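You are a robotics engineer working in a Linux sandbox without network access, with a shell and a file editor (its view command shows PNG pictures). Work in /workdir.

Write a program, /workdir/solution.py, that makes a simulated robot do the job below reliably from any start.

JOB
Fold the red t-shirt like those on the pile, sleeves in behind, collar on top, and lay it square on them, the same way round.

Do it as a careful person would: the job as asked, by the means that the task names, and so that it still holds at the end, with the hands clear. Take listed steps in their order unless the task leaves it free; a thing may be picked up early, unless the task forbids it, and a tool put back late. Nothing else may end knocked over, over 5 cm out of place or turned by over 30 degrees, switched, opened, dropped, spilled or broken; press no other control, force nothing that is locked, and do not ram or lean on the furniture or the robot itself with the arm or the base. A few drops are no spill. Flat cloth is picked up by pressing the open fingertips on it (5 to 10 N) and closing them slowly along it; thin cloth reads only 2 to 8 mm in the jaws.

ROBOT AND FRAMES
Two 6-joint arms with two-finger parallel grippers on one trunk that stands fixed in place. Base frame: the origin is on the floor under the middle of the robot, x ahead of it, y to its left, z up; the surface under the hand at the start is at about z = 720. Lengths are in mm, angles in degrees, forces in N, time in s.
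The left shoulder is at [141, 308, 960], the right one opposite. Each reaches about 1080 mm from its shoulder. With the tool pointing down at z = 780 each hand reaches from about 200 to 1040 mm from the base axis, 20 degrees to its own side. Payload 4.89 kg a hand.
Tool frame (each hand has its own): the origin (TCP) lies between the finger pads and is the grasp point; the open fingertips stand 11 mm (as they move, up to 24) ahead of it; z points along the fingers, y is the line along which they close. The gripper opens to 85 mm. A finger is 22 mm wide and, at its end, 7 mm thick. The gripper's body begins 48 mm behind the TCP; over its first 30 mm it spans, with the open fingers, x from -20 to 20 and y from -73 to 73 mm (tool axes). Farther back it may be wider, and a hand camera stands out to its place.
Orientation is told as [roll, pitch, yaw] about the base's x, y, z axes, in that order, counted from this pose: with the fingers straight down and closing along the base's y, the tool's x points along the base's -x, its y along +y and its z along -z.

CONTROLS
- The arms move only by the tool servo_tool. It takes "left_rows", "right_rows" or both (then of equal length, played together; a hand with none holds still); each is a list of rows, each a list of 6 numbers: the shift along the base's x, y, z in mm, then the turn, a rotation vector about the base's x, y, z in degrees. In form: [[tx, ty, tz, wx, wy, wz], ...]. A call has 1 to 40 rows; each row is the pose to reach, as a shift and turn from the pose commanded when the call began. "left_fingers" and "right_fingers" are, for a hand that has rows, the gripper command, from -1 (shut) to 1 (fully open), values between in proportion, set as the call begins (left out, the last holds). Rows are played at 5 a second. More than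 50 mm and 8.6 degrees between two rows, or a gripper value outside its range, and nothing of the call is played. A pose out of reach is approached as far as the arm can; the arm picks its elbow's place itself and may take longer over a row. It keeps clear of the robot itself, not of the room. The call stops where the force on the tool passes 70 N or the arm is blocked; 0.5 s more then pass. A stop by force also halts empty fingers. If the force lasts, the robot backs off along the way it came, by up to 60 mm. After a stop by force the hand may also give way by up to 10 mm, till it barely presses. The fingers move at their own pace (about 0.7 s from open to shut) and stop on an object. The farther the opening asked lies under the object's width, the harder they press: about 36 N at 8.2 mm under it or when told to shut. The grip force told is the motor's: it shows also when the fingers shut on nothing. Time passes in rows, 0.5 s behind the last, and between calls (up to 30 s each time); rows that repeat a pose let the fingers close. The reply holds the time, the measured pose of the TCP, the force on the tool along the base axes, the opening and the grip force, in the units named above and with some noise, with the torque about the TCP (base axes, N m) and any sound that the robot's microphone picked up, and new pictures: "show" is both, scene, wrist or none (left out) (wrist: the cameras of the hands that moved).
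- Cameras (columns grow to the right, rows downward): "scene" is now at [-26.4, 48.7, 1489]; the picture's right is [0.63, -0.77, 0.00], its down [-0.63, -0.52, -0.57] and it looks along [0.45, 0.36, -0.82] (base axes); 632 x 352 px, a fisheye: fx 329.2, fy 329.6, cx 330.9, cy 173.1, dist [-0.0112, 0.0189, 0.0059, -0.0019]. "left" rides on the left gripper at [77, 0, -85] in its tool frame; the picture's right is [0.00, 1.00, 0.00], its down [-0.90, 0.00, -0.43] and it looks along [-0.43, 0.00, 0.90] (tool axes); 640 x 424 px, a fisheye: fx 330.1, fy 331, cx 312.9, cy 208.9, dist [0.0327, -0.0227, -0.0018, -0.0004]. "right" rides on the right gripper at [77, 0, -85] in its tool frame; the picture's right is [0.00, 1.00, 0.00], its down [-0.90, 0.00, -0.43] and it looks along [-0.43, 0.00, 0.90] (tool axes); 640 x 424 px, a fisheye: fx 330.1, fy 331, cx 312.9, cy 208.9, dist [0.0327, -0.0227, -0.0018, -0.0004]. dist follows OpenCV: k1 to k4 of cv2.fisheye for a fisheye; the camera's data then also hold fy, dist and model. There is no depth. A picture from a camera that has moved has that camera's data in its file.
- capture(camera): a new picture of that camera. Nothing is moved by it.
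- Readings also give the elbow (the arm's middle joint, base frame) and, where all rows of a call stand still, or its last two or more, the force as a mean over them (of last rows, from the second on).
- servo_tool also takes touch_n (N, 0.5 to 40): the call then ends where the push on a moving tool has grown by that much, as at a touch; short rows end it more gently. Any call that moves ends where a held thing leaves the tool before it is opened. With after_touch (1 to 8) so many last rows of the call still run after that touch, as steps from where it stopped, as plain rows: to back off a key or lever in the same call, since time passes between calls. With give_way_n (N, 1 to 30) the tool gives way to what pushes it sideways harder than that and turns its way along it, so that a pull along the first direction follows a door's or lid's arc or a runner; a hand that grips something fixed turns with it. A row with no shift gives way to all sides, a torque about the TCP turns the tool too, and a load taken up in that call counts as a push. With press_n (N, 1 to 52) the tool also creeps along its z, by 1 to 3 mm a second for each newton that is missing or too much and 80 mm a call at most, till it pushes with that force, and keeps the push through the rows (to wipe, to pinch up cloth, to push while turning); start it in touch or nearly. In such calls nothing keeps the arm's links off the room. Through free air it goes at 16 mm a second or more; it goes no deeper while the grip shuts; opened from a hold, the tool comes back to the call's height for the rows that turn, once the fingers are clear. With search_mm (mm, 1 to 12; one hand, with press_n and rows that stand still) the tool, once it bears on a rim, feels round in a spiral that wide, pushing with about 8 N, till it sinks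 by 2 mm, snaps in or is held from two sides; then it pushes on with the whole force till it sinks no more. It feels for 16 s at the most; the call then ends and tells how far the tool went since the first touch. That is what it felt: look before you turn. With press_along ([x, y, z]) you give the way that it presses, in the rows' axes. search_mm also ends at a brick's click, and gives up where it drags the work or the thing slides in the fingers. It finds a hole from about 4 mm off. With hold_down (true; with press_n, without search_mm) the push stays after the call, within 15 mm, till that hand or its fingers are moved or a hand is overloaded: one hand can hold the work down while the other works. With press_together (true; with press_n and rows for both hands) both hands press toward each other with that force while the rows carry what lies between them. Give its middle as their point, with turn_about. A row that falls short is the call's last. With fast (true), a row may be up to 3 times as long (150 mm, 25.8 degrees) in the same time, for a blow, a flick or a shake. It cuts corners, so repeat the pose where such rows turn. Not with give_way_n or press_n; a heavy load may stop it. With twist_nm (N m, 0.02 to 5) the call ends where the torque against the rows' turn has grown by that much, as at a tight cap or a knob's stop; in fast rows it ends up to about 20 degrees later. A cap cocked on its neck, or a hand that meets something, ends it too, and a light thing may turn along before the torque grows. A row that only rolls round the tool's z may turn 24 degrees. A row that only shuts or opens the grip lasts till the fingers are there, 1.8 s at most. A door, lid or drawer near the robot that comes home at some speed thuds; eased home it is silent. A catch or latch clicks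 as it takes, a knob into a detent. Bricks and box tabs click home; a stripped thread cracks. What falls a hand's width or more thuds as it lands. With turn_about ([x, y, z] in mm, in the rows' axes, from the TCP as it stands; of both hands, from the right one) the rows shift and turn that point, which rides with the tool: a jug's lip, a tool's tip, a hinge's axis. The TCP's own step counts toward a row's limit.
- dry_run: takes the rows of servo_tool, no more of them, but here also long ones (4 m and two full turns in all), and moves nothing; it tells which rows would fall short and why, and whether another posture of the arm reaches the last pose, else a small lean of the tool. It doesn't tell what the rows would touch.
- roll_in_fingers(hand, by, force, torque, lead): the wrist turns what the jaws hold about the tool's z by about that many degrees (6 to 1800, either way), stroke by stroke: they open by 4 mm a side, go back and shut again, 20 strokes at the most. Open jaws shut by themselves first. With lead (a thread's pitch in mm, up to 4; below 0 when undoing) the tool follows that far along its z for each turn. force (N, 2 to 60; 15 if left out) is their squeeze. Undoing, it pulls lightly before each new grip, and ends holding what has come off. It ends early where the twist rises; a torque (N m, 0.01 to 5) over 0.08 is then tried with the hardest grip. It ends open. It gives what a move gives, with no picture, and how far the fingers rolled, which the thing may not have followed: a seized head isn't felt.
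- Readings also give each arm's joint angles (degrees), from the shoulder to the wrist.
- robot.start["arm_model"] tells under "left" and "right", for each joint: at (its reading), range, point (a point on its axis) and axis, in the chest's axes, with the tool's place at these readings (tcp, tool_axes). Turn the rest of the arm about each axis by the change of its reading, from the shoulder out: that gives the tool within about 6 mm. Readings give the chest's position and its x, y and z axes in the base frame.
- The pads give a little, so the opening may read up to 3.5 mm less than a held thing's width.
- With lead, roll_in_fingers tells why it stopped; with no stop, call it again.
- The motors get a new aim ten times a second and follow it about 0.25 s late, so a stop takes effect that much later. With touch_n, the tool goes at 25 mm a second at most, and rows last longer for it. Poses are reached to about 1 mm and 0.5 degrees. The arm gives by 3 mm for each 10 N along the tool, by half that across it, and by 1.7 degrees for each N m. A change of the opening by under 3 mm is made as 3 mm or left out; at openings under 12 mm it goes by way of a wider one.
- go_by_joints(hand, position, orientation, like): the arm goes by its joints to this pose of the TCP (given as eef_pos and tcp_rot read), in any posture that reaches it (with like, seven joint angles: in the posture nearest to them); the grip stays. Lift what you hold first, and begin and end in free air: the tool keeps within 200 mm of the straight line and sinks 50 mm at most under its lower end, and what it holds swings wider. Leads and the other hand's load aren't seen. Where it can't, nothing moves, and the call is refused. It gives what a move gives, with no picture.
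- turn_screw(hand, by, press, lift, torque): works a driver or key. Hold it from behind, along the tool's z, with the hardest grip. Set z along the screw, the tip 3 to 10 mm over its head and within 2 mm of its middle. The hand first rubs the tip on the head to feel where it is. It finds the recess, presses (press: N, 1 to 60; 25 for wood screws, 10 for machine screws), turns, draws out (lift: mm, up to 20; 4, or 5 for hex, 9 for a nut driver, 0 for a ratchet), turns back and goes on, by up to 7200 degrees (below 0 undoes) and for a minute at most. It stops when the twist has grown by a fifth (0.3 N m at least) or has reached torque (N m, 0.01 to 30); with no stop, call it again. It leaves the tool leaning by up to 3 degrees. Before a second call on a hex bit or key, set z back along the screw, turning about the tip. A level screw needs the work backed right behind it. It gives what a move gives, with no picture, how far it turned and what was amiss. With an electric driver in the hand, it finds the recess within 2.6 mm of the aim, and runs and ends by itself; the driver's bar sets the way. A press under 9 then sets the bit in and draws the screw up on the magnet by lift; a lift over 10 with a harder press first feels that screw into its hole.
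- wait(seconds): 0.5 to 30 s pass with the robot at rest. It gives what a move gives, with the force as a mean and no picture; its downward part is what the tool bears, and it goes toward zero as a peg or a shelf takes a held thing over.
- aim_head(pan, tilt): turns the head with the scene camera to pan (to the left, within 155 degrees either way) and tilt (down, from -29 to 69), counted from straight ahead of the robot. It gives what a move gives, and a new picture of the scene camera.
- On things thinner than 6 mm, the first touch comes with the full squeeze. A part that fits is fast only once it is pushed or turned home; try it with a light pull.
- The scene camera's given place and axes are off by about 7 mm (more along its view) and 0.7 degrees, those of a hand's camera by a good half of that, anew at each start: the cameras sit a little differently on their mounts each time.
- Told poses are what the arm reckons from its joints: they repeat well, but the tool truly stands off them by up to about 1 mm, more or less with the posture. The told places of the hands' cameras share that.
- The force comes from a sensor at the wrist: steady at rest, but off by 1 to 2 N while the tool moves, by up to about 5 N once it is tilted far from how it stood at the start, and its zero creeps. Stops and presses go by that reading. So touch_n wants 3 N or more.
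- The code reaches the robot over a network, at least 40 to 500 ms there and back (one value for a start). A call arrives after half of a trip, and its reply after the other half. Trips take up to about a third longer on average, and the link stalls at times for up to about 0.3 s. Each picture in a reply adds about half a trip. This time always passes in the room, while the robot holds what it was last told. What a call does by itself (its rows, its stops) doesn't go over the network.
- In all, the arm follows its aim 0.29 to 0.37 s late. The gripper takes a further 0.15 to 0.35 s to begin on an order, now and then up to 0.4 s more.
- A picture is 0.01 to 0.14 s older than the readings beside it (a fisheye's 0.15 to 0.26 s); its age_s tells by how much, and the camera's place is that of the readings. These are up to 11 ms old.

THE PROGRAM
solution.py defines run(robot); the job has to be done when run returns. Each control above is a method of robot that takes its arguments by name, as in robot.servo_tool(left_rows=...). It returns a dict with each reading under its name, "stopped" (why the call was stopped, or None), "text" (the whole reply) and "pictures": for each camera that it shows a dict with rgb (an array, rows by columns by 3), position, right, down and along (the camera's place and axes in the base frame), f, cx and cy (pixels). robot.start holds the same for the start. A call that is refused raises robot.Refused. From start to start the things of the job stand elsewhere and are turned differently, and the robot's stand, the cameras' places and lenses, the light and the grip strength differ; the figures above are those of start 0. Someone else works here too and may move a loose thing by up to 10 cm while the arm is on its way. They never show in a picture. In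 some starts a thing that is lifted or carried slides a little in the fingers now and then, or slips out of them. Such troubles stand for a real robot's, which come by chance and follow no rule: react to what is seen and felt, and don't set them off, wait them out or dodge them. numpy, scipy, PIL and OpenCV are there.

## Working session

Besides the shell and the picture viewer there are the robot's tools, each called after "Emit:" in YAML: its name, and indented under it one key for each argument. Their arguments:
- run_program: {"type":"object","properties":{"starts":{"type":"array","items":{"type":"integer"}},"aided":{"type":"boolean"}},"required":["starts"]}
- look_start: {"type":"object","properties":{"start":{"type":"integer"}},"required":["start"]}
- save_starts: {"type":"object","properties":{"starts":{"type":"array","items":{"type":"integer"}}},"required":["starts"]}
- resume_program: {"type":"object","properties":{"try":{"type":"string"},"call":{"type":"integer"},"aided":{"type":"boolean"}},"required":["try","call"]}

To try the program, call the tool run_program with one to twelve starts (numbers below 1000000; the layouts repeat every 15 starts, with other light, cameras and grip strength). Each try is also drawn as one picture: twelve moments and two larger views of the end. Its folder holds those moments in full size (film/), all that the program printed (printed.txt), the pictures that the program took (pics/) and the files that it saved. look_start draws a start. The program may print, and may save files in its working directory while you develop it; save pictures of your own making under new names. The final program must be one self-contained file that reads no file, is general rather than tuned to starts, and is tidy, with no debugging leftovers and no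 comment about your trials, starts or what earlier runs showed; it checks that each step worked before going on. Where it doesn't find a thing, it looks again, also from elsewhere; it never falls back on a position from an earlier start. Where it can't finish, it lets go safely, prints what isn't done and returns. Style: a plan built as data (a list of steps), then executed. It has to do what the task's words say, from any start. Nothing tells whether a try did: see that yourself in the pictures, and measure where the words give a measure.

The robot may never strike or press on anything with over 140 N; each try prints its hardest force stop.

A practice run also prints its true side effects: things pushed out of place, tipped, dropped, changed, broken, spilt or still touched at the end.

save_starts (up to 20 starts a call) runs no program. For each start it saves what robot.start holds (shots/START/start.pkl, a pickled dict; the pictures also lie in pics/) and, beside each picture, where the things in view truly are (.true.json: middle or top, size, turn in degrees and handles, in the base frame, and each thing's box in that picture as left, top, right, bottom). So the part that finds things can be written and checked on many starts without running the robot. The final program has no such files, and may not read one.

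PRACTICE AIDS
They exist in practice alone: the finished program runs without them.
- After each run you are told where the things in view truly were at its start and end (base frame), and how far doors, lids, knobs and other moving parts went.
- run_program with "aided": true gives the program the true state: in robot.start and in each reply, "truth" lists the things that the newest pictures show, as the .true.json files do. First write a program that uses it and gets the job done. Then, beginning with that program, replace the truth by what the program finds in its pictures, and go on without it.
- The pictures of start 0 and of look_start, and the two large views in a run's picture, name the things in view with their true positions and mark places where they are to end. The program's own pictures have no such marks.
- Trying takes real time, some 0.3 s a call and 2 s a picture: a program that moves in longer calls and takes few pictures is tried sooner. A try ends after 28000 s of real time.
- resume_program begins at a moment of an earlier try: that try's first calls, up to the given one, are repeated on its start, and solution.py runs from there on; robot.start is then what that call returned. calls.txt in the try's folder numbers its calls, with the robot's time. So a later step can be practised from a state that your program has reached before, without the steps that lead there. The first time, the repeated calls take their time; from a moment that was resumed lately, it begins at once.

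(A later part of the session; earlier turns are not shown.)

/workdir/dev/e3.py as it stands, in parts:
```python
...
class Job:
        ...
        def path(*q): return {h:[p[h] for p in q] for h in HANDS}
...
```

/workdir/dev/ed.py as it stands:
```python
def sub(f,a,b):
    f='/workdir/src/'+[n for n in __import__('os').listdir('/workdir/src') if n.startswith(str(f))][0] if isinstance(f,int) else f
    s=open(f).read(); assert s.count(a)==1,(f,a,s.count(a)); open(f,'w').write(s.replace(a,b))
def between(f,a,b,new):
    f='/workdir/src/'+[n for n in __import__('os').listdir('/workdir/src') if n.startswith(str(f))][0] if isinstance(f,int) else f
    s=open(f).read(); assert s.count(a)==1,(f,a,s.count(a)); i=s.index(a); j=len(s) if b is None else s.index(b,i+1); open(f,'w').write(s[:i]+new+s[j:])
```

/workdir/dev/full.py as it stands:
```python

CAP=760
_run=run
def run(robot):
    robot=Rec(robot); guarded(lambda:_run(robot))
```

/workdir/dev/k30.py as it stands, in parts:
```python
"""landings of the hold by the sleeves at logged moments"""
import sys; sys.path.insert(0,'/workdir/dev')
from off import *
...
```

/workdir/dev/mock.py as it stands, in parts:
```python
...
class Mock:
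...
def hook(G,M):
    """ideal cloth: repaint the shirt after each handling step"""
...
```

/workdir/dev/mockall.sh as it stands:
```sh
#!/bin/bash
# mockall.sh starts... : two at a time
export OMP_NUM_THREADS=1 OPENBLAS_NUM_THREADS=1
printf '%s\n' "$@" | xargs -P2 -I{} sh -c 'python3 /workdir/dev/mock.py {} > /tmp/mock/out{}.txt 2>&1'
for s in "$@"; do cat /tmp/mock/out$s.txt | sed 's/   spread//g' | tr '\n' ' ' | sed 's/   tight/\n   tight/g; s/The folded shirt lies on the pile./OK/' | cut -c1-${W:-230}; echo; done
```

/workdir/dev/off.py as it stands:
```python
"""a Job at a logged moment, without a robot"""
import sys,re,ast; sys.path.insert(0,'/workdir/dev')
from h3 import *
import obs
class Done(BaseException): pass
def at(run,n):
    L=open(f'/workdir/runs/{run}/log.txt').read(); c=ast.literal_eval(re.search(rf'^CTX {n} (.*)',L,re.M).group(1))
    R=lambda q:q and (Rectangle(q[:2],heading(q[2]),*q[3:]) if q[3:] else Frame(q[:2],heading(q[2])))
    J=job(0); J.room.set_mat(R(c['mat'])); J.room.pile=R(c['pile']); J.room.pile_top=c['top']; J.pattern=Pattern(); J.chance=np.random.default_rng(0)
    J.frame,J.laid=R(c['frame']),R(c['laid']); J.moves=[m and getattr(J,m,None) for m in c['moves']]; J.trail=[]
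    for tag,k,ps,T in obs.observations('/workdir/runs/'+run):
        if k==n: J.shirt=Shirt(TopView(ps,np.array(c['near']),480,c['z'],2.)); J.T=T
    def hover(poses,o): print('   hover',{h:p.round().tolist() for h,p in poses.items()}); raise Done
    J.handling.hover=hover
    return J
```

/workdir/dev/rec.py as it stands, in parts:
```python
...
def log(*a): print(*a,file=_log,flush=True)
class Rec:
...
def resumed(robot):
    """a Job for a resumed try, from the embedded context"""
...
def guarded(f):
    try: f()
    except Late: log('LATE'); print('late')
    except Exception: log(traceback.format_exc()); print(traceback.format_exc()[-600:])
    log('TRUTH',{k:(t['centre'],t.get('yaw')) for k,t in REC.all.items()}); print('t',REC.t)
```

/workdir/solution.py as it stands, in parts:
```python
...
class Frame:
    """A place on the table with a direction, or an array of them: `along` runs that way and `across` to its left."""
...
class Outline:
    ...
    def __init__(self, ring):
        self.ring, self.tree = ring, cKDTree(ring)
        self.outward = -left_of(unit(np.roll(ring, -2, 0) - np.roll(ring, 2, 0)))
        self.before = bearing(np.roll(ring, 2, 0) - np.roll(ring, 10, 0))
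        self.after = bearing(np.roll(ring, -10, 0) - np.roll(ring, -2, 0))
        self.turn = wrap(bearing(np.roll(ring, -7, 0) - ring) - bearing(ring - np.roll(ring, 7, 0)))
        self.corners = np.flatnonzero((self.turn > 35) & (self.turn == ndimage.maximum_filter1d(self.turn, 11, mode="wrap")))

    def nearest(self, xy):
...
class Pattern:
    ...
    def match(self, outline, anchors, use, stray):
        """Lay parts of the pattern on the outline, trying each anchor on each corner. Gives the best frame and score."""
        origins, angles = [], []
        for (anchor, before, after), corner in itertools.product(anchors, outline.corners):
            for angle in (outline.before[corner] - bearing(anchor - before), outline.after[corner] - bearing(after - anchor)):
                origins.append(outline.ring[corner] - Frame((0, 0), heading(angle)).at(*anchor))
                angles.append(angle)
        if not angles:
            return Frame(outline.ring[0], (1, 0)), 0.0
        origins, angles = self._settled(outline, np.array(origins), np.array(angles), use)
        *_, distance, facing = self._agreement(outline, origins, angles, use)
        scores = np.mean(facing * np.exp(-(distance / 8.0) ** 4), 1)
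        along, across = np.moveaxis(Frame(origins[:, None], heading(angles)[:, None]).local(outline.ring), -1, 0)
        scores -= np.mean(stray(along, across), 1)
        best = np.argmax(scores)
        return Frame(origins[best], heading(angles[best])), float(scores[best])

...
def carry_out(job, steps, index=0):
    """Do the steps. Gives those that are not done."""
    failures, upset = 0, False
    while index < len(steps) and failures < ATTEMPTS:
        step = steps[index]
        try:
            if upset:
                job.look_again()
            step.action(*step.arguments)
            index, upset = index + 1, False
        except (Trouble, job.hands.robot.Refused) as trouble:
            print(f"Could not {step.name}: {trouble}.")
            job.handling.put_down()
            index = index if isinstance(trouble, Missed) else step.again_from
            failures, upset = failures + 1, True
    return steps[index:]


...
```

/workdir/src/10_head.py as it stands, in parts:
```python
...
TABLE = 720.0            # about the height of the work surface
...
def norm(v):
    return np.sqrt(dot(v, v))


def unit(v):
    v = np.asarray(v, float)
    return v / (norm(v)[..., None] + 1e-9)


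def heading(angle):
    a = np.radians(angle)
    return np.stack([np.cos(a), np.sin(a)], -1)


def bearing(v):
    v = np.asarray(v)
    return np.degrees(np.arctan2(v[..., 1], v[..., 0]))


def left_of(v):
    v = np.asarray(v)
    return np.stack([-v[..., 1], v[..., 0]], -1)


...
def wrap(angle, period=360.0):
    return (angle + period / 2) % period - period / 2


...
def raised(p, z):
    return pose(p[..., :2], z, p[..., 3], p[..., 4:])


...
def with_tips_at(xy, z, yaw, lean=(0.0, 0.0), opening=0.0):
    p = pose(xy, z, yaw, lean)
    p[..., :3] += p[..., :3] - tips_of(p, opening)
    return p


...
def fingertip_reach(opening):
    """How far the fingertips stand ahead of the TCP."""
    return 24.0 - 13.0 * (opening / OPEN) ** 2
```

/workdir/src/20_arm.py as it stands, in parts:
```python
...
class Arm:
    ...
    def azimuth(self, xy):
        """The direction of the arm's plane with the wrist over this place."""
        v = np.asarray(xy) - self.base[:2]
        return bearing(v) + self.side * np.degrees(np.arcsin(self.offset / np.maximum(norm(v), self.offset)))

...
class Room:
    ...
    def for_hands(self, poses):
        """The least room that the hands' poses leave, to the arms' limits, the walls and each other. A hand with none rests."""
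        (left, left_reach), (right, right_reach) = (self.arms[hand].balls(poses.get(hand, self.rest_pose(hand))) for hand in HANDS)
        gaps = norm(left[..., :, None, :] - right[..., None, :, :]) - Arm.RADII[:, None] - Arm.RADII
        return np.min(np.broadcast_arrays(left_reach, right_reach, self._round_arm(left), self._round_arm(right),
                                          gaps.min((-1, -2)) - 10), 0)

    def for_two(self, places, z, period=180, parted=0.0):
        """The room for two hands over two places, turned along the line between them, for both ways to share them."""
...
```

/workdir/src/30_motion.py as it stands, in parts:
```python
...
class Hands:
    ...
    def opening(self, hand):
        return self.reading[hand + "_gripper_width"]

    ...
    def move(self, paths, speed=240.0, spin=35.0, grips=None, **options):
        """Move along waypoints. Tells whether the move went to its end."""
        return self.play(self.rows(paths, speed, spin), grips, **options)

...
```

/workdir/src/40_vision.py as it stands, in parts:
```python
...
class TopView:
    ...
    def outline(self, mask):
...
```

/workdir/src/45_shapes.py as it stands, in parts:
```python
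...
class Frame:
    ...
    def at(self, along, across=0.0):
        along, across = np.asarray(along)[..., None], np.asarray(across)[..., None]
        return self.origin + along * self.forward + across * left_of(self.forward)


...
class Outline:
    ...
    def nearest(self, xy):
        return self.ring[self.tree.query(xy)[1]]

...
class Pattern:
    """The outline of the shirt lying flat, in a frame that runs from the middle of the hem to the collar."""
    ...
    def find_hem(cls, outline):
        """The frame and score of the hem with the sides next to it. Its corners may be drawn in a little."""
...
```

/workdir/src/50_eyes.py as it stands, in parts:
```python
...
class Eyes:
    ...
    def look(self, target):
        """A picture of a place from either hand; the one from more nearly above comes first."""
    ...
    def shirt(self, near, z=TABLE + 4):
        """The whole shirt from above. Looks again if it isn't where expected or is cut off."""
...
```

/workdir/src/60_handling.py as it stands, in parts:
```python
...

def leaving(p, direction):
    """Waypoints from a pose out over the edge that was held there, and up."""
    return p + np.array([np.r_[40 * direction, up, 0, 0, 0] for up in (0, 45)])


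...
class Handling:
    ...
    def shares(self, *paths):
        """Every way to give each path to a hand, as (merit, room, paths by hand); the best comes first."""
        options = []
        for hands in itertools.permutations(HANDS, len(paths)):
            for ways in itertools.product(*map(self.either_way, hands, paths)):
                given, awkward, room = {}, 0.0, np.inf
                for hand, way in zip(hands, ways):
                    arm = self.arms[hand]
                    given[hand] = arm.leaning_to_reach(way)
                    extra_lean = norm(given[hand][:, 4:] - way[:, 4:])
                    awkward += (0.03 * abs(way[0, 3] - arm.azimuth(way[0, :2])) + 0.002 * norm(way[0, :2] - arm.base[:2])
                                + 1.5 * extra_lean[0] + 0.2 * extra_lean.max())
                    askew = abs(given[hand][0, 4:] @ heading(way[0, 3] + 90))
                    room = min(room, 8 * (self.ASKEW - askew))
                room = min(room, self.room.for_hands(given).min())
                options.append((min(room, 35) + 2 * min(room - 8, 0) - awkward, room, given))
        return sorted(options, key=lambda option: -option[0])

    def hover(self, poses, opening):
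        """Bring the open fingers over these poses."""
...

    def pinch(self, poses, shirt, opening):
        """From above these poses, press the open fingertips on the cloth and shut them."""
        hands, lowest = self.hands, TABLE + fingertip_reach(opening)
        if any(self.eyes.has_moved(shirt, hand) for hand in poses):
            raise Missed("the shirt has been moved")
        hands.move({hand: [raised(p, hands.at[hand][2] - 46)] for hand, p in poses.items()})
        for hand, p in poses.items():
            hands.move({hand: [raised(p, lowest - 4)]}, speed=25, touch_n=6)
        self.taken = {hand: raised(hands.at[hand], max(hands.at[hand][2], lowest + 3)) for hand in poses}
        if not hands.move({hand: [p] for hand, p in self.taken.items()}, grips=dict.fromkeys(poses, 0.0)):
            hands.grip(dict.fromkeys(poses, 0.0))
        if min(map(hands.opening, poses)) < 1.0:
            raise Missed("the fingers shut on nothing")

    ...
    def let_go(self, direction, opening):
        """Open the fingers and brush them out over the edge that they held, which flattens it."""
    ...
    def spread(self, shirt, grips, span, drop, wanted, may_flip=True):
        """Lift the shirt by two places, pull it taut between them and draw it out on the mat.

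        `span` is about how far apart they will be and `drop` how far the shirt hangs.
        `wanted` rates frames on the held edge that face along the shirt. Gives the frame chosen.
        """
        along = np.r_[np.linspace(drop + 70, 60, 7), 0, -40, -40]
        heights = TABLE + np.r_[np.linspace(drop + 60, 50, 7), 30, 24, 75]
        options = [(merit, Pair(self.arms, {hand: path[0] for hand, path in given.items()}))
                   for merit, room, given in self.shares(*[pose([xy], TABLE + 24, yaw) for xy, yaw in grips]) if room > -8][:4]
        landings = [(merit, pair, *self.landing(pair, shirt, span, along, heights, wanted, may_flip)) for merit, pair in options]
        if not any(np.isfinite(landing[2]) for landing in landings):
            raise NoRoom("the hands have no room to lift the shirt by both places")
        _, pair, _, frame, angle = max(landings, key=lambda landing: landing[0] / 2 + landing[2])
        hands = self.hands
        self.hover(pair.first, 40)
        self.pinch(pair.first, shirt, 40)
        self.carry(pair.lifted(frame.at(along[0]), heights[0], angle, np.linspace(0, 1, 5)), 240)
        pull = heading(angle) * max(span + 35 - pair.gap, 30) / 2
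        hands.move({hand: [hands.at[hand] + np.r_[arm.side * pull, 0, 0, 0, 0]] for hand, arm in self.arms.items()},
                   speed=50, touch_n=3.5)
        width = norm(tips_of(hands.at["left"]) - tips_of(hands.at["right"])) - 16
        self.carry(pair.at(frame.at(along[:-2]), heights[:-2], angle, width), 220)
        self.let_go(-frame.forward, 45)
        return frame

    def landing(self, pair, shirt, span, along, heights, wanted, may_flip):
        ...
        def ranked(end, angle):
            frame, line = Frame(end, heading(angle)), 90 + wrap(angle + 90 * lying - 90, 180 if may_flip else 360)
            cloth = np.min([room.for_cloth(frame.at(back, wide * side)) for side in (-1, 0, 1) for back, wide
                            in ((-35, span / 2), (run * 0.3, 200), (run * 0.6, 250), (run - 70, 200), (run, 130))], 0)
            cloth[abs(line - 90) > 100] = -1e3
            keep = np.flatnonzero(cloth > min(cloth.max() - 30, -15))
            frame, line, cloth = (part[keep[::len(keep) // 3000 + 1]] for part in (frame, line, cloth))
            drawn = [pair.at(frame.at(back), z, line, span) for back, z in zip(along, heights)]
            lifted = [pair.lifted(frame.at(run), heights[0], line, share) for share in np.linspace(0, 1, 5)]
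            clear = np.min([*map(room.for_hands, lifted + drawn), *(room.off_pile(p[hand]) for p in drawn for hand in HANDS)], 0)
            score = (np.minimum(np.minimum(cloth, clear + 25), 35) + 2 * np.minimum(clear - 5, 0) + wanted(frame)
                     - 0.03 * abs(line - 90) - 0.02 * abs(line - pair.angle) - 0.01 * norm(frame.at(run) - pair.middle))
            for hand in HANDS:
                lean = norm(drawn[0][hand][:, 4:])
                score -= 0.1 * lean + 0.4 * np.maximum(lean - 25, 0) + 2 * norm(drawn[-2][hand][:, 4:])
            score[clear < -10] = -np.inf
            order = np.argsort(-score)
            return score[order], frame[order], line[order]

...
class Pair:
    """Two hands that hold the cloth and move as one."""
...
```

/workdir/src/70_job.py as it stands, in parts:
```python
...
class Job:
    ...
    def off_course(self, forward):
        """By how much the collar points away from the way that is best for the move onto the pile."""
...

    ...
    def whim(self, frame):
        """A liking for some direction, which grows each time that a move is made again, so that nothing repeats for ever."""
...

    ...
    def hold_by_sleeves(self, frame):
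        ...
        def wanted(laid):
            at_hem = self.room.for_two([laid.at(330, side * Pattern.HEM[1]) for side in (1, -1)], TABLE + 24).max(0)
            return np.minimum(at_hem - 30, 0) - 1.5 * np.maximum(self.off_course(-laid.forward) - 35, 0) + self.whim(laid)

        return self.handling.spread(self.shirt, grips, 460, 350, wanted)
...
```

```bash
cd /workdir && cat dev/y4.py; cat > dev/y5.py <<'EOF'

def run(robot):
    robot=Rec(robot)
    def go():
        J,c=resumed(robot); H=J.hands; hd=J.handling; near=np.array(c['near'])
        for askew,pitch,lower,turn in ((9,8,0,0),(9,8,3,0),(0,12,0,45),(9,8,5.5,0),(0,17,0,0),(4,11,1.5,25),(9,8,3,0),(0,12,0,45),(9,8,0,0)):
            J.look(near); frame,score=J.pattern.find_hem(J.shirt.outline); poses={}
            for hand,side in (('left',1),('right',-1)):
                out=unit(frame.at(-1,side)-frame.origin); g=J.shirt.outline.nearest(frame.at(0,side*160)+25*out)-18*out
                yaw=bearing(out)+turn*side; lean=pitch*heading(yaw)+askew*heading(yaw+90*side); az=H.arms[hand].azimuth(g)
                poses[hand]=with_tips_at(g,TABLE,az+wrap(yaw-az,180),lean)
            log('room',J.room.for_hands(poses)); hd.hover(poses,40); lowest=TABLE+fingertip_reach(40)
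            H.move({h:[raised(p,H.at[h][2]-46)] for h,p in poses.items()})
            for h,p in poses.items(): H.move({h:[raised(p,lowest-4)]},speed=25,touch_n=6)
            tk={h:raised(H.at[h],max(H.at[h][2],lowest+3)-lower) for h in poses}
            H.move({h:[p] for h,p in tk.items()},grips=dict.fromkeys(poses,0.0)); w=[H.opening(h) for h in poses]; F=[H.reading[h+'_force'][2] for h in poses]
            H.move({h:[raised(p,p[2]+30)] for h,p in tk.items()},speed=100); w2=[H.opening(h) for h in poses]
            print((askew,pitch,lower,turn),round(score,2),w,F,w2,flush=True)
            H.move({h:[p+np.r_[-12*frame.forward+14*s*left_of(frame.forward),6,0,0,0]] for (h,p),s in zip(tk.items(),(1,-1))},speed=100)
            hd.taken=tk; hd.let_go(-frame.forward,45)
    guarded(go)
EOF
python3 dev/build.py dev/y5.py 029_start114:67 && grep -n "^OBS hold_by_hem" runs/029_start114/log.txt | cut -c1-80
```

```text
VAR={}
def run(robot):
    robot=Rec(robot); J,c=resumed(robot); VAR.update(c['var']); guarded(lambda:trial(robot,J,c))
def trial(robot,J,c):
    J.look(np.array(c['near']),z=c['z']); steps=plan(J); left=carry_out(J,steps[:VAR.get('until',9)],VAR.get('step',4)); print([s.name for s in left])
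    log('FINAL',_fmt(J.room.pile))
CAP=VAR.get('cap',1e9)
_put=Handling.put_down
def _stop(s): _put(s); raise Late()
Handling.put_down=_stop
72:OBS hold_by_hem 67 [581.  168.9] area 138240.0 print 4072.0 {'centre': [592.0
```

Emit:
resume_program:
  try: "029_start114"
  call: 67
  aided: true

```text
start 114: the program ran to its end; ended at 336 s after 123 calls; force stops 0; side effects: none; picture: runs/030_start114/film.png
truly, at the start (base frame, mm): red t-shirt middle [622.0, 74.0, 746.0], its own corners (two of the hem, then the upper outer ends) [[640.0, 70.0, 721.0], [597.0, 122.0, 721.0], [570.0, 154.0, 725.0], [699.0, 13.0, 721.0]], the middle of its top edge [602.0, 187.0, 721.0], 24% lying open; folded teal t-shirt middle [692.0, -231.0, 751.0], turned -80.0 degrees; folded yellow t-shirt middle [692.0, -222.0, 730.0], turned -83.0 degrees
truly, at the end (base frame, mm): red t-shirt middle [429.0, 131.0, 724.0], its own corners (two of the hem, then the upper outer ends) [[223.0, 249.0, 681.0], [221.0, -29.0, 707.0], [523.0, -6.0, 721.0], [504.0, 303.0, 724.0]], the middle of its top edge [629.0, 145.0, 722.0], 86% lying open
(9, 8, 0, 0) 0.95 [3.1, 2.0] [0.1, 0.2] [3.1, 2.0]
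(9, 8, 3, 0) 0.96 [3.1, 2.5] [4.1, 5.5] [3.1, 2.5]
(0, 12, 0, 45) 0.94 [3.6, 2.5] [3.7, 4.8] [3.6, 2.5]
(9, 8, 5.5, 0) 0.97 [2.5, 2.5] [30.8, 4.1] [2.5, 2.5]
(0, 17, 0, 0) 0.95 [3.9, 2.8] [4.4, 5.9] [3.9, 2.8]
(4, 11, 1.5, 25) 0.94 [3.6, 2.8] [18.2, 2.3] [3.6, 2.8]
(9, 8, 3, 0) 0.96 [2.5, 2.5] [1.5, 4.1] [2.5, 2.5]
(0, 12, 0, 45) 0.96 [3.9, 2.5] [4.3, 4.2] [3.9, 2.5]
(9, 8, 0, 0) 0.86 [0.0, 2.0] [-0.8, 1.0] [0.0, 2.0]
t 336.2
```

View /workdir/runs/029_start108/film.png

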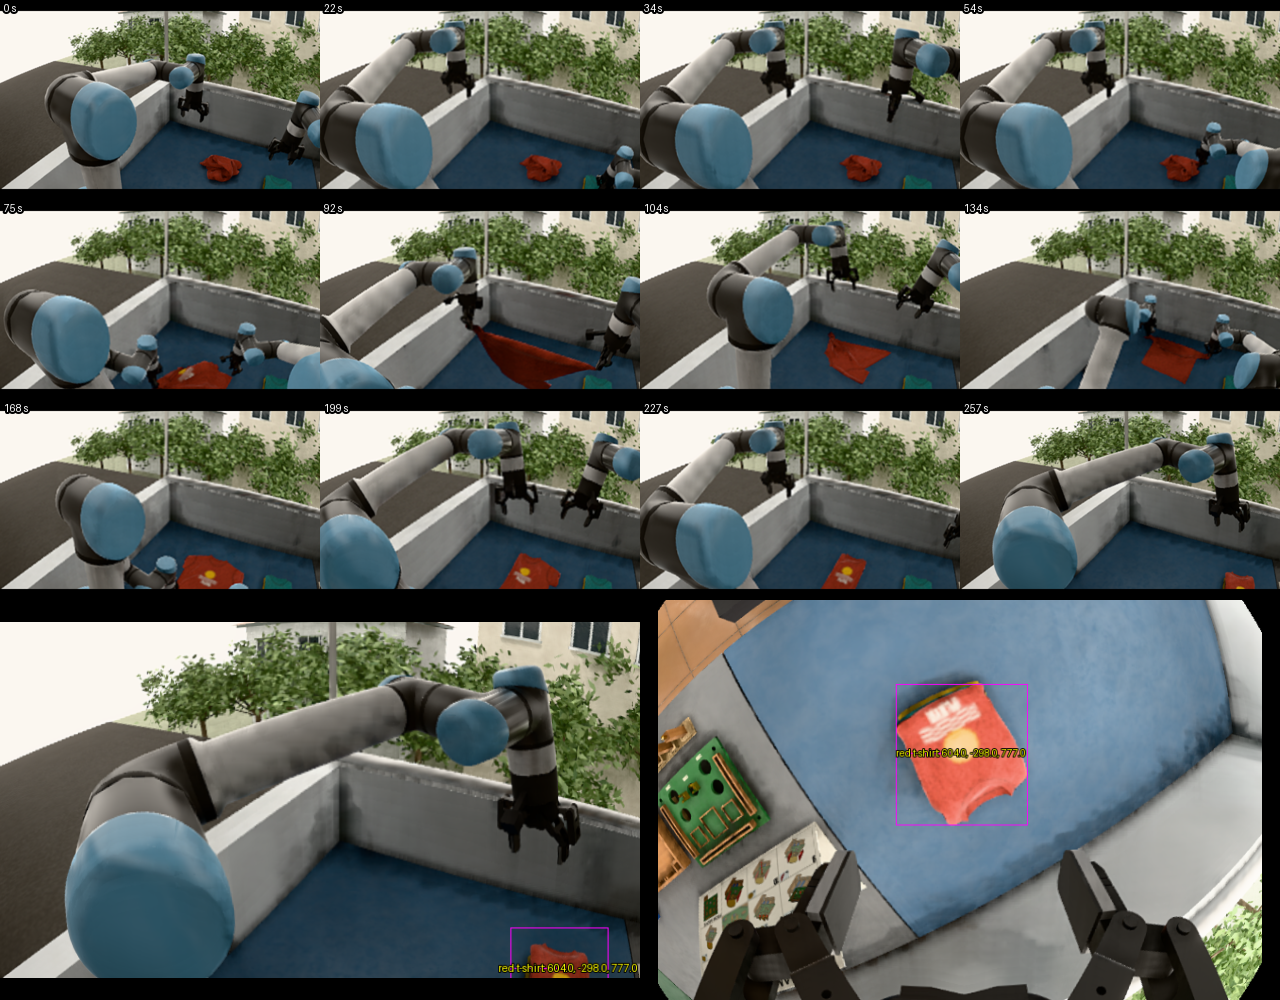

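```bash
cd /workdir && cat > /tmp/e.py <<'EOF'
import sys; sys.path.insert(0,'/workdir/dev')
from ed import *
sub(60,'''        self.taken = {hand: raised(hands.at[hand], max(hands.at[hand][2], lowest + 3)) for hand in poses}
''','''        for hand, p in poses.items():
            # The lower finger of a hand that leans would rise off the cloth as it shuts.
            sink = opening / 2 * np.sin(np.radians(askew(p)))
            self.taken[hand] = raised(hands.at[hand], max(hands.at[hand][2], lowest + 3) - sink)
''')
sub(60,'''                    askew = abs(given[hand][0, 4:] @ heading(way[0, 3] + 90))
                    room = min(room, 8 * (self.ASKEW - askew))
''','''                    room = min(room, 8 * (self.ASKEW - askew(given[hand][0])))
''')
sub(60,'''def leaving(p, direction):''','''def askew(p):
    """How far a hand leans toward one of its fingers."""
    return abs(p[4:] @ heading(p[3] + 90))


def levelled(p):
    """A pose turned about the vertical so that, if it leans, both fingers come down more nearly together."""
    most = 2.5 * norm(p[4:])
    return p + [0, 0, 0, np.clip(wrap(bearing(p[4:]) - p[3], 180), -most, most), 0, 0]


def leaving(p, direction):''')
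sub(60,"Pair(self.arms, {hand: path[0] for hand, path in given.items()})","Pair(self.arms, {hand: levelled(path[0]) for hand, path in given.items()})")
sub(60,"+ 2 * norm(drawn[-2][hand][:, 4:])","+ 1.3 * norm(drawn[-2][hand][:, 4:])")
sub(70,'''            at_hem = self.room.for_two([laid.at(330, side * Pattern.HEM[1]) for side in (1, -1)], TABLE + 24).max(0)
            return np.minimum(at_hem - 30, 0) - 1.5 * np.maximum(self.off_course(-laid.forward) - 35, 0) + self.whim(laid)
''','''            at_hem = self.room.for_two([laid.at(310, side * 150) for side in (1, -1)], TABLE + 24).max(0)
            return (np.minimum(at_hem - 30, 0) + np.minimum(at_hem, 0) + self.whim(laid)
                    - 1.5 * np.maximum(self.off_course(-laid.forward) - 35, 0))
''')
EOF
python3 /tmp/e.py; grep -n "askew" src/*; python3 dev/k30.py 029_start116:54 029_start116:315 029_start113:54 028_start101:117 | grep -A1 " 7[0-9][0-9]$\|hover\|^0" | grep -v "^--"; python3 dev/k26.py 029_start116:71 029_start116:271
```

```text
src/60_handling.py:28:def askew(p):
src/60_handling.py:57:        askew = wrap(aim - way)
src/60_handling.py:58:        bend = np.sign(askew) * np.minimum(abs(askew), np.degrees(chord / (2 * self.RADIUS)))
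src/60_handling.py:59:        self.length = chord * np.cos(np.radians(askew - bend)) / np.sinc(bend / 180)
src/60_handling.py:123:                    room = min(room, 8 * (self.ASKEW - askew(given[hand][0])))
src/60_handling.py:145:            sink = opening / 2 * np.sin(np.radians(askew(p)))
029_start116:54
  pair {'left': [302.0, -142.0, -147.0], 'right': [639.0, -394.0, 60.0]} 2999
  pair {'left': [302.0, -142.0, -147.0], 'right': [639.0, -394.0, 60.0]} 750
     [ 332. -410.] 15.0 score -135.0 cloth 57.0 clear 11.0 wanted -166.0 hem [89, 61, 31] lean [4, 0] [0, 0]
  pair {'left': [302.0, -142.0, -147.0], 'right': [639.0, -394.0, -120.0]} 750
     [ 332. -410.] 15.0 score -135.0 cloth 57.0 clear 11.0 wanted -166.0 hem [89, 61, 31] lean [4, 0] [0, 0]
  pair {'left': [302.0, -142.0, 33.0], 'right': [639.0, -394.0, 60.0]} 718
     [ 512. -445.] 114.5 score -113.0 cloth 3.0 clear 4.0 wanted -44.0 hem [-13, -7, 0] lean [0, 0] [48, 0]
  pair {'left': [302.0, -142.0, 33.0], 'right': [639.0, -394.0, -120.0]} 750
     [ 332. -410.] 17.0 score -140.0 cloth 62.0 clear 4.0 wanted -163.0 hem [89, 61, 30] lean [0, 0] [0, 0]
   hover {'left': [302.0, -142.0, 744.0, 33.0, 0.0, 0.0], 'right': [639.0, -394.0, 744.0, 60.0, 0.0, 0.0]}
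029_start116:315
  pair {'left': [443.0, -103.0, 15.0], 'right': [543.0, -539.0, 12.0]} 2999
  pair {'left': [443.0, -103.0, 15.0], 'right': [543.0, -539.0, 12.0]} 734
     [ 532. -430.] 116.5 score -92.0 cloth 6.0 clear -2.0 wanted -21.0 hem [-8, -2, 5] lean [0, 0] [44, 0]
  pair {'left': [443.0, -103.0, -165.0], 'right': [543.0, -539.0, 12.0]} 750
     [ 332. -415.] 15.0 score -137.0 cloth 53.0 clear 11.0 wanted -169.0 hem [92, 64, 34] lean [4, 0] [0, 0]
  pair {'left': [443.0, -103.0, 15.0], 'right': [543.0, -539.0, -168.0]} 750
     [ 332. -415.] 17.0 score -141.0 cloth 60.0 clear 4.0 wanted -165.0 hem [92, 64, 33] lean [0, 0] [0, 0]
  pair {'left': [443.0, -103.0, -165.0], 'right': [543.0, -539.0, -168.0]} 750
     [ 332. -415.] 15.0 score -137.0 cloth 53.0 clear 11.0 wanted -169.0 hem [92, 64, 34] lean [4, 0] [0, 0]
   hover {'left': [443.0, -103.0, 744.0, 15.0, 0.0, 0.0], 'right': [543.0, -539.0, 744.0, 12.0, 0.0, 0.0]}
029_start113:54
  pair {'left': [288.0, -63.0, -144.0], 'right': [607.0, -364.0, 51.0]} 2678
  pair {'left': [288.0, -63.0, -144.0], 'right': [607.0, -364.0, 51.0]} 732
     [570.  42.] -129.5 score -87.0 cloth -3.0 clear 4.0 wanted -78.0 hem [40, 14, 5] lean [0, 0] [0, 0]
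  pair {'left': [288.0, -63.0, -144.0], 'right': [607.0, -364.0, -129.0]} 750
     [ 465. -303.] 54.5 score -96.0 cloth 33.0 clear 6.0 wanted -119.0 hem [69, 38, 8] lean [0, 20] [0, 0]
  pair {'left': [288.0, -63.0, 36.0], 'right': [607.0, -364.0, 51.0]} 750
     [ 575. -378.] 127.5 score -28.0 cloth 33.0 clear 11.0 wanted -25.0 hem [12, 9, 5] lean [0, 0] [24, 0]
  pair {'left': [288.0, -63.0, 36.0], 'right': [607.0, -364.0, -129.0]} 750
     [ 485. -318.] 54.5 score -102.0 cloth 29.0 clear 6.0 wanted -124.0 hem [66, 34, 3] lean [0, 24] [0, 0]
   hover {'left': [288.0, -63.0, 744.0, 36.0, 0.0, 0.0], 'right': [607.0, -364.0, 744.0, 51.0, 0.0, 0.0]}
028_start101:117
  pair {'left': [270.0, -185.0, -122.0], 'right': [678.0, -372.0, 72.0]} 2870
  pair {'left': [270.0, -185.0, -122.0], 'right': [678.0, -372.0, 72.0]} 750
     [ 344. -406.] 18.5 score -130.0 cloth 54.0 clear 9.0 wanted -160.0 hem [85, 55, 25] lean [0, 0] [0, 0]
  pair {'left': [270.0, -185.0, -122.0], 'right': [678.0, -372.0, -108.0]} 750
     [ 344. -406.] 18.5 score -130.0 cloth 54.0 clear 9.0 wanted -160.0 hem [85, 55, 25] lean [0, 0] [0, 0]
  pair {'left': [270.0, -185.0, 58.0], 'right': [678.0, -372.0, 72.0]} 750
     [ 658. -522.] 157.5 score -75.0 cloth 27.0 clear 3.0 wanted -40.0 hem [76, 34, -11] lean [0, 12] [40, 0]
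  pair {'left': [270.0, -185.0, 58.0], 'right': [678.0, -372.0, -108.0]} 750
     [ 658. -492.] 159.5 score -110.0 cloth 46.0 clear -10.0 wanted -53.0 hem [70, 27, -18] lean [0, 12] [28, 0]
   hover {'left': [270.0, -185.0, 744.0, 58.0, 0.0, 0.0], 'right': [678.0, -372.0, 744.0, 72.0, 0.0, 0.0]}
029_start116:71
    {'left': [519.0, -130.0, -101.0], 'right': [284.0, -270.0, 189.0]} score -inf [ 412. -870.] 75.0 fold_room -221.0 -237.0 true [-18, -278] [-35, -274] 2.0s
    {'left': [519.0, -130.0, 79.0], 'right': [284.0, -270.0, 189.0]} score -inf [ 412. -870.] 75.0 fold_room -221.0 -237.0 true [-18, -278] [-35, -274] 2.3s
    {'left': [519.0, -130.0, -101.0], 'right': [284.0, -270.0, 9.0]} score -21 [ 348. -150.] -24.5 fold_room 2.0 -9.0 true [26, 15] [24, 6] 1.6s
    {'left': [519.0, -130.0, 79.0], 'right': [284.0, -270.0, 9.0]} score -21 [ 348. -150.] -24.5 fold_room 2.0 -9.0 true [26, 15] [24, 6] 1.7s
   hover {'left': [519.0, -130.0, 744.0, -101.0, 0.0, 0.0], 'right': [284.0, -270.0, 744.0, 9.0, -7.0, -4.0]}
029_start116:271
    {'left': [488.0, -121.0, -100.0], 'right': [262.0, -272.0, 20.0]} score -10 [ 348. -150.] -24.5 fold_room 2.0 -9.0 true [26, 15] [24, 6] 1.6s
    {'left': [488.0, -121.0, 80.0], 'right': [262.0, -272.0, 20.0]} score -10 [ 348. -150.] -24.5 fold_room 2.0 -9.0 true [26, 15] [24, 6] 1.7s
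    {'left': [488.0, -121.0, -100.0], 'right': [262.0, -272.0, 200.0]} score -inf [ 412. -870.] 75.0 fold_room -221.0 -237.0 true [-18, -278] [-35, -274] 2.0s
    {'left': [488.0, -121.0, 80.0], 'right': [262.0, -272.0, 200.0]} score -inf [ 412. -870.] 75.0 fold_room -221.0 -237.0 true [-18, -278] [-35, -274] 2.2s
   hover {'left': [488.0, -121.0, 744.0, -100.0, 0.0, 0.0], 'right': [262.0, -272.0, 743.0, 20.0, -10.0, -7.0]}
```

```bash
cd /workdir && cat > /tmp/e.py <<'EOF'
import sys; sys.path.insert(0,'/workdir/dev')
from ed import *
sub(60,'''        askew = wrap(aim - way)
        bend = np.sign(askew) * np.minimum(abs(askew), np.degrees(chord / (2 * self.RADIUS)))
        self.length = chord * np.cos(np.radians(askew - bend)) / np.sinc(bend / 180)''','''        off = wrap(aim - way)
        bend = np.sign(off) * np.minimum(abs(off), np.degrees(chord / (2 * self.RADIUS)))
        self.length = chord * np.cos(np.radians(off - bend)) / np.sinc(bend / 180)''')
sub(60,'''        options = [(merit, Pair(self.arms, {hand: levelled(path[0]) for hand, path in given.items()}))''','''        options = [(merit, Pair(self.arms, {hand: levelled(path[0]) for hand, path in given.items()}))''')
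EOF
python3 /tmp/e.py; grep -c "has_moved True" runs/02[3-9]*/log.txt | grep -v ":0"; grep -c "left the tool" runs/02[3-9]*/log.txt | grep -v ":0"; python3 dev/build.py dev/full.py && time W=420 dev/mockall.sh 0 1 2 3 4 5 6 7 8 9 10 11 12 13 14
```

```text
runs/026_start72/log.txt:1
runs/029_start116/log.txt:2
start 0    out [597. 605.] 90.0; 495 [802. 315.] 174.0; 460 [827. 295.] 162.0; 300 [367. 275.] -5.0;OK t 186.0 stops 0 cpu 22 

start 1    out [429. 316.] 120.0; 495 [859. 106.] -180.0; 460 [874. 106.] 178.0; 300 [314.  66.] 0.0;OK t 185.8 stops 0 cpu 21 

start 2    out [521.  48.] 105.0; 495 [ 716. -182.] -162.0; 460 [ 711. -237.] -176.0; 300 [ 371. -122.] -4.0;   push False [ 567. -374.] -9;   push True [ 377. -680.] -55;OK t 216.2 stops 0 cpu 16 

start 3    out [433. 272.] 135.0; 495 [843. 107.] -180.0; 460 [863. 122.] 178.0; 300 [343. 112.] -2.0;OK t 177.4 stops 0 cpu 21 

start 4    out [433. 310.] 135.0; 495 [823. 115.] -180.0; 460 [863. 140.] 178.0; 300 [358. 135.] -2.0;OK t 177.8 stops 0 cpu 17 

start 5    out [443. 596.] 105.0; 495 [833. 286.] 170.0; 460 [853. 246.] 168.0; 300 [363. 201.] -2.0;OK t 184.4 stops 0 cpu 19 

start 6    out [435. 410.] 90.0; 495 [820. 220.] -180.0; 460 [825. 240.] 176.0; 300 [395. 240.] 0.0;OK t 186.2 stops 0 cpu 18 

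start 7    out [440. 360.] 120.0; 495 [870. 120.] -180.0; 460 [890. 110.] 174.0; 300 [335. 105.] -4.0;OK t 178.0 stops 0 cpu 19 

start 8    out [419.   5.] 90.0; 495 [ 349. -285.] 11.0; 460 [ 569. -360.] 128.0; 300 [324. -85.] -17.0;   push False [ 520. -379.] -24;   push True [ 215. -749.] -55;OK t 226.4 stops 0 cpu 23 

start 9    out [724. 269.] 45.0; 495 [669. -46.] 131.0; 460 [854. 154.] 176.0; 300 [374. 179.] -2.0;OK t 187.0 stops 0 cpu 16 

start 10    out [472. 322.] 90.0; 495 [842. 152.] -178.0; 460 [882. 147.] 172.0; 300 [322.  72.] 3.0;OK t 181.6 stops 0 cpu 18 

start 11    out [445. -98.] 105.0; 495 [ 355. -358.] 13.0; 460 [ 675. -503.] 162.0; 300 [ 350. -128.] -28.0;   push False [ 244. -785.] -26;   push False [ 420. -423.] -26;   push True [ 242. -782.] -27;   push True [ 171. -753.] -17;OK t 246.0 stops 0 cpu 25 

start 12    out [484. 413.] 90.0; 495 [379. 243.] -5.0; 460 [749. 278.] 176.0; 300 [374. 268.] 0.0;OK t 186.0 stops 0 cpu 19 

start 13    out [469. 319.] 75.0; 495 [839. 114.] -180.0; 460 [859. 154.] 178.0; 300 [359.  39.] 13.0;OK t 177.8 stops 0 cpu 17 

start 14    out [410. 259.] 90.0; 495 [655.  59.] 154.0; 460 [780. 139.] -180.0; 300 [305.  79.] 5.0;OK t 188.4 stops 0 cpu 17 

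real	2m37.770s
user	4m49.347s
sys	0m4.970s
```

```bash
cd /workdir && cat > /tmp/e.py <<'EOF'
import sys; sys.path.insert(0,'/workdir/dev')
from ed import *
sub(45,'''        self.turn = wrap(bearing(np.roll(ring, -7, 0) - ring) - bearing(ring - np.roll(ring, 7, 0)))
        self.corners = np.flatnonzero((self.turn > 35) & (self.turn == ndimage.maximum_filter1d(self.turn, 11, mode="wrap")))
''','''        turn = wrap(bearing(np.roll(ring, -7, 0) - ring) - bearing(ring - np.roll(ring, 7, 0)))
        self.corners = np.flatnonzero((turn >= min(turn.max(), 35)) & (turn == ndimage.maximum_filter1d(turn, 11, mode="wrap")))
''')
sub(45,'''        if not angles:
            return Frame(outline.ring[0], (1, 0)), 0.0
''','')
sub(70,"except (Trouble, job.hands.robot.Refused) as trouble:","except (Trouble, ValueError, cv2.error, job.hands.robot.Refused) as trouble:")
EOF
python3 /tmp/e.py; grep -n "\.turn\b" src/* dev/{rec,mock,off,fin,sv,obs}.py; python3 dev/build.py dev/full.py && W=420 dev/mockall.sh 26 19; python3 dev/build.py; awk 'length>132{print FILENAME":"FNR": "length}' solution.py; grep -n "open(\|pickle\|truth\|import " solution.py; cp -r src old/src_k; cp solution.py old/solution_k.py; python3 - <<'EOF'
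import sys; sys.path.insert(0,'/workdir/dev')
import mock,time
G={}; exec(compile(open('/workdir/solution.py').read(),'solution.py','exec'),G)
class R: tag=''
G['REC']=R; M=mock.Mock(2,G); M.which=1; mock.hook(G,M); G['run'](M)
EOF
```

```text
start 26    out [445. -98.] 105.0; 495 [ 355. -358.] 13.0; 460 [ 675. -503.] 162.0; 300 [ 350. -128.] -28.0;   out [445. -98.] 90.0; 495 [ 335. -368.] 3.0; 460 [ 675. -503.] 162.0; 300 [ 350. -128.] -28.0;   push False [ 244. -785.] -26;   push False [ 420. -424.] -26;   push True [ 242. -782.] -27;   push True [ 171. -753.] -17;OK t 332.2 stops 0 cpu 38 

start 19    out [433. 310.] 135.0; 495 [823. 115.] -180.0; 460 [863. 140.] 178.0; 300 [358. 135.] -2.0;   out [833. 270.] 45.0; 495 [823. 120.] -178.0; 460 [803.  80.] 161.0; 300 [358. 135.] -2.0;OK t 261.6 stops 0 cpu 29 

6:import collections
7:import contextlib
8:import copy
9:import itertools
11:import cv2
12:import numpy as np
13:from scipy import ndimage, optimize
14:from scipy.spatial import cKDTree
15:from scipy.spatial.transform import Rotation
   out [521.  48.] 105.0;   spread 495 [ 716. -182.] -162.0;   spread 460 [ 711. -237.] -176.0;   spread 300 [ 371. -122.] -4.0;   push False [ 567. -374.] -9;   push True [ 377. -680.] -55;The folded shirt lies on the pile.
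```

Emit:
run_program:
  starts: [120,121,122,124,125,126,127,128,129,131,132,133]

```text
start 120: the program ran to its end; ended at 430 s after 208 calls; force stops 0; side effects: none; picture: runs/031_start120/film.png
truly, at the start (base frame, mm): red t-shirt middle [660.0, 274.0, 746.0], its own corners (two of the hem, then the upper outer ends) [[677.0, 266.0, 721.0], [648.0, 326.0, 721.0], [628.0, 364.0, 725.0], [721.0, 196.0, 721.0]], the middle of its top edge [668.0, 389.0, 721.0], 24% lying open; folded teal t-shirt middle [822.0, -91.0, 751.0], turned -85.0 degrees; folded yellow t-shirt middle [823.0, -85.0, 730.0], turned -87.0 degrees
truly, at the end (base frame, mm): red t-shirt middle [819.0, -92.0, 776.0], its own corners (two of the hem, then the upper outer ends) [[899.0, -63.0, 778.0], [901.0, -114.0, 777.0], [881.0, -56.0, 783.0], [871.0, -105.0, 776.0]], the middle of its top edge [931.0, -75.0, 763.0], 28% lying open
The folded shirt lies on the pile.

start 121: the program ran to its end; ended at 245 s after 126 calls; force stops 0; side effects: none; picture: runs/031_start121/film.png
truly, at the start (base frame, mm): red t-shirt middle [614.0, 126.0, 746.0], its own corners (two of the hem, then the upper outer ends) [[633.0, 125.0, 721.0], [583.0, 169.0, 721.0], [551.0, 197.0, 725.0], [699.0, 76.0, 721.0]], the middle of its top edge [578.0, 235.0, 721.0], 24% lying open; folded teal t-shirt middle [580.0, -341.0, 751.0], turned -96.0 degrees; folded yellow t-shirt middle [579.0, -342.0, 730.0], turned -98.0 degrees
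truly, at the end (base frame, mm): red t-shirt middle [577.0, -337.0, 776.0], its own corners (two of the hem, then the upper outer ends) [[664.0, -261.0, 766.0], [655.0, -411.0, 774.0], [636.0, -305.0, 785.0], [618.0, -338.0, 785.0]], the middle of its top edge [692.0, -364.0, 763.0], 31% lying open
The folded shirt lies on the pile.

start 122: the program ran to its end; ended at 814 s after 370 calls; force stops 0; side effects: none; picture: runs/031_start122/film.png
truly, at the start (base frame, mm): red t-shirt middle [587.0, -317.0, 746.0], its own corners (two of the hem, then the upper outer ends) [[601.0, -330.0, 721.0], [589.0, -264.0, 721.0], [581.0, -223.0, 725.0], [624.0, -409.0, 721.0]], the middle of its top edge [626.0, -209.0, 721.0], 24% lying open; folded teal t-shirt middle [384.0, -684.0, 751.0], turned -145.0 degrees; folded yellow t-shirt middle [382.0, -683.0, 730.0], turned -147.0 degrees
truly, at the end (base frame, mm): red t-shirt middle [381.0, -668.0, 775.0], its own corners (two of the hem, then the upper outer ends) [[424.0, -714.0, 770.0], [391.0, -774.0, 766.0], [445.0, -692.0, 786.0], [387.0, -735.0, 776.0]], the middle of its top edge [425.0, -774.0, 763.0], 29% lying open
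Could not see that the shirt lies neatly: the shirt does not lie square on the pile.
The folded shirt lies on the pile.

start 124: the program ran to its end; ended at 249 s after 123 calls; force stops 0; side effects: none; picture: runs/031_start124/film.png
truly, at the start (base frame, mm): red t-shirt middle [610.0, 98.0, 746.0], its own corners (two of the hem, then the upper outer ends) [[629.0, 94.0, 721.0], [587.0, 146.0, 721.0], [560.0, 179.0, 725.0], [686.0, 34.0, 721.0]], the middle of its top edge [594.0, 212.0, 721.0], 24% lying open; folded teal t-shirt middle [598.0, -295.0, 751.0], turned -78.0 degrees; folded yellow t-shirt middle [597.0, -286.0, 730.0], turned -80.0 degrees
truly, at the end (base frame, mm): red t-shirt middle [592.0, -294.0, 776.0], its own corners (two of the hem, then the upper outer ends) [[655.0, -258.0, 777.0], [672.0, -293.0, 768.0], [644.0, -234.0, 790.0], [619.0, -277.0, 772.0]], the middle of its top edge [705.0, -264.0, 763.0], 27% lying open
The folded shirt lies on the pile.

start 125: the program ran to its end; ended at 258 s after 128 calls; force stops 0; side effects: none; picture: runs/031_start125/film.png
truly, at the start (base frame, mm): red t-shirt middle [763.0, 280.0, 746.0], its own corners (two of the hem, then the upper outer ends) [[782.0, 278.0, 721.0], [735.0, 325.0, 721.0], [704.0, 354.0, 725.0], [846.0, 226.0, 721.0]], the middle of its top edge [734.0, 391.0, 721.0], 24% lying open; folded teal t-shirt middle [826.0, -187.0, 751.0], turned -77.0 degrees; folded yellow t-shirt middle [825.0, -178.0, 730.0], turned -79.0 degrees
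truly, at the end (base frame, mm): red t-shirt middle [821.0, -188.0, 776.0], its own corners (two of the hem, then the upper outer ends) [[897.0, -145.0, 776.0], [927.0, -221.0, 765.0], [859.0, -135.0, 789.0], [850.0, -173.0, 791.0]], the middle of its top edge [929.0, -172.0, 763.0], 28% lying open
The folded shirt lies on the pile.

start 126: the program ran to its end; ended at 285 s after 127 calls; force stops 0; side effects: none; picture: runs/031_start126/film.png
truly, at the start (base frame, mm): red t-shirt middle [659.0, 150.0, 746.0], its own corners (two of the hem, then the upper outer ends) [[677.0, 144.0, 721.0], [641.0, 200.0, 721.0], [618.0, 235.0, 725.0], [728.0, 79.0, 721.0]], the middle of its top edge [654.0, 265.0, 721.0], 24% lying open; folded teal t-shirt middle [719.0, -170.0, 751.0], turned -105.0 degrees; folded yellow t-shirt middle [717.0, -168.0, 730.0], turned -107.0 degrees
truly, at the end (base frame, mm): red t-shirt middle [718.0, -167.0, 775.0], its own corners (two of the hem, then the upper outer ends) [[808.0, -141.0, 766.0], [780.0, -211.0, 773.0], [797.0, -141.0, 779.0], [753.0, -206.0, 779.0]], the middle of its top edge [836.0, -200.0, 756.0], 29% lying open
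The folded shirt lies on the pile.

start 127: the program ran to its end; ended at 247 s after 123 calls; force stops 0; side effects: none; picture: runs/031_start127/film.png
truly, at the start (base frame, mm): red t-shirt middle [665.0, 156.0, 746.0], its own corners (two of the hem, then the upper outer ends) [[680.0, 144.0, 721.0], [667.0, 210.0, 721.0], [659.0, 251.0, 725.0], [703.0, 65.0, 721.0]], the middle of its top edge [704.0, 265.0, 721.0], 24% lying open; folded teal t-shirt middle [587.0, -323.0, 751.0], turned -115.0 degrees; folded yellow t-shirt middle [585.0, -314.0, 730.0], turned -118.0 degrees
truly, at the end (base frame, mm): red t-shirt middle [582.0, -321.0, 775.0], its own corners (two of the hem, then the upper outer ends) [[664.0, -336.0, 772.0], [629.0, -415.0, 770.0], [648.0, -307.0, 782.0], [600.0, -343.0, 780.0]], the middle of its top edge [688.0, -373.0, 763.0], 29% lying open
The folded shirt lies on the pile.

start 128: the program ran to its end; ended at 342 s after 145 calls; force stops 0; side effects: none; picture: runs/031_start128/film.png
truly, at the start (base frame, mm): red t-shirt middle [440.0, -408.0, 746.0], its own corners (two of the hem, then the upper outer ends) [[452.0, -423.0, 721.0], [454.0, -356.0, 721.0], [454.0, -314.0, 725.0], [457.0, -505.0, 721.0]], the middle of its top edge [501.0, -310.0, 721.0], 24% lying open; folded teal t-shirt middle [218.0, -752.0, 751.0], turned -145.0 degrees; folded yellow t-shirt middle [216.0, -752.0, 730.0], turned -148.0 degrees
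truly, at the end (base frame, mm): red t-shirt middle [218.0, -745.0, 775.0], its own corners (two of the hem, then the upper outer ends) [[287.0, -781.0, 768.0], [223.0, -845.0, 763.0], [293.0, -768.0, 782.0], [217.0, -804.0, 777.0]], the middle of its top edge [276.0, -850.0, 763.0], 30% lying open
The folded shirt lies on the pile.

start 129: the program ran to its end; ended at 298 s after 129 calls; force stops 0; side effects: none; picture: runs/031_start129/film.png
truly, at the start (base frame, mm): red t-shirt middle [622.0, 74.0, 746.0], its own corners (two of the hem, then the upper outer ends) [[640.0, 71.0, 721.0], [597.0, 122.0, 721.0], [570.0, 154.0, 725.0], [699.0, 13.0, 721.0]], the middle of its top edge [602.0, 188.0, 721.0], 24% lying open; folded teal t-shirt middle [693.0, -231.0, 751.0], turned -80.0 degrees; folded yellow t-shirt middle [692.0, -222.0, 730.0], turned -83.0 degrees
truly, at the end (base frame, mm): red t-shirt middle [686.0, -228.0, 774.0], its own corners (two of the hem, then the upper outer ends) [[754.0, -179.0, 770.0], [771.0, -260.0, 770.0], [745.0, -176.0, 779.0], [747.0, -233.0, 767.0]], the middle of its top edge [802.0, -211.0, 763.0], 30% lying open
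The folded shirt lies on the pile.

start 131: the program ran to its end; ended at 500 s after 229 calls; force stops 0; side effects: none; picture: runs/031_start131/film.png
truly, at the start (base frame, mm): red t-shirt middle [566.0, -467.0, 746.0], its own corners (two of the hem, then the upper outer ends) [[573.0, -485.0, 721.0], [595.0, -422.0, 721.0], [609.0, -382.0, 725.0], [552.0, -565.0, 721.0]], the middle of its top edge [655.0, -393.0, 721.0], 24% lying open; folded teal t-shirt middle [173.0, -756.0, 751.0], turned -111.0 degrees
truly, at the end (base frame, mm): red t-shirt middle [166.0, -771.0, 776.0], its own corners (two of the hem, then the upper outer ends) [[247.0, -759.0, 766.0], [221.0, -845.0, 765.0], [237.0, -743.0, 779.0], [195.0, -799.0, 772.0]], the middle of its top edge [280.0, -795.0, 763.0], 29% lying open
The folded shirt lies on the pile.

start 132: the program ran to its end; ended at 334 s after 139 calls; force stops 0; side effects: none; picture: runs/031_start132/film.png
truly, at the start (base frame, mm): red t-shirt middle [749.0, 181.0, 746.0], its own corners (two of the hem, then the upper outer ends) [[768.0, 180.0, 721.0], [717.0, 224.0, 721.0], [685.0, 251.0, 725.0], [835.0, 133.0, 721.0]], the middle of its top edge [711.0, 289.0, 721.0], 24% lying open; folded teal t-shirt middle [799.0, -127.0, 751.0], turned -55.0 degrees; folded yellow t-shirt middle [794.0, -129.0, 730.0], turned -58.0 degrees
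truly, at the end (base frame, mm): red t-shirt middle [797.0, -131.0, 775.0], its own corners (two of the hem, then the upper outer ends) [[834.0, -41.0, 765.0], [870.0, -130.0, 776.0], [841.0, -69.0, 778.0], [848.0, -127.0, 775.0]], the middle of its top edge [893.0, -57.0, 762.0], 31% lying open
The folded shirt lies on the pile.

start 133: the program ran to its end; ended at 339 s after 164 calls; force stops 0; side effects: none; picture: runs/031_start133/film.png
truly, at the start (base frame, mm): red t-shirt middle [600.0, 145.0, 746.0], its own corners (two of the hem, then the upper outer ends) [[619.0, 140.0, 721.0], [578.0, 193.0, 721.0], [551.0, 226.0, 725.0], [675.0, 80.0, 721.0]], the middle of its top edge [585.0, 259.0, 721.0], 24% lying open; folded teal t-shirt middle [605.0, -297.0, 751.0], turned -66.0 degrees; folded yellow t-shirt middle [602.0, -296.0, 730.0], turned -68.0 degrees
truly, at the end (base frame, mm): red t-shirt middle [599.0, -300.0, 777.0], its own corners (two of the hem, then the upper outer ends) [[673.0, -232.0, 769.0], [677.0, -292.0, 765.0], [626.0, -245.0, 781.0], [603.0, -241.0, 786.0]], the middle of its top edge [707.0, -257.0, 763.0], 26% lying open
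The folded shirt lies on the pile.
```

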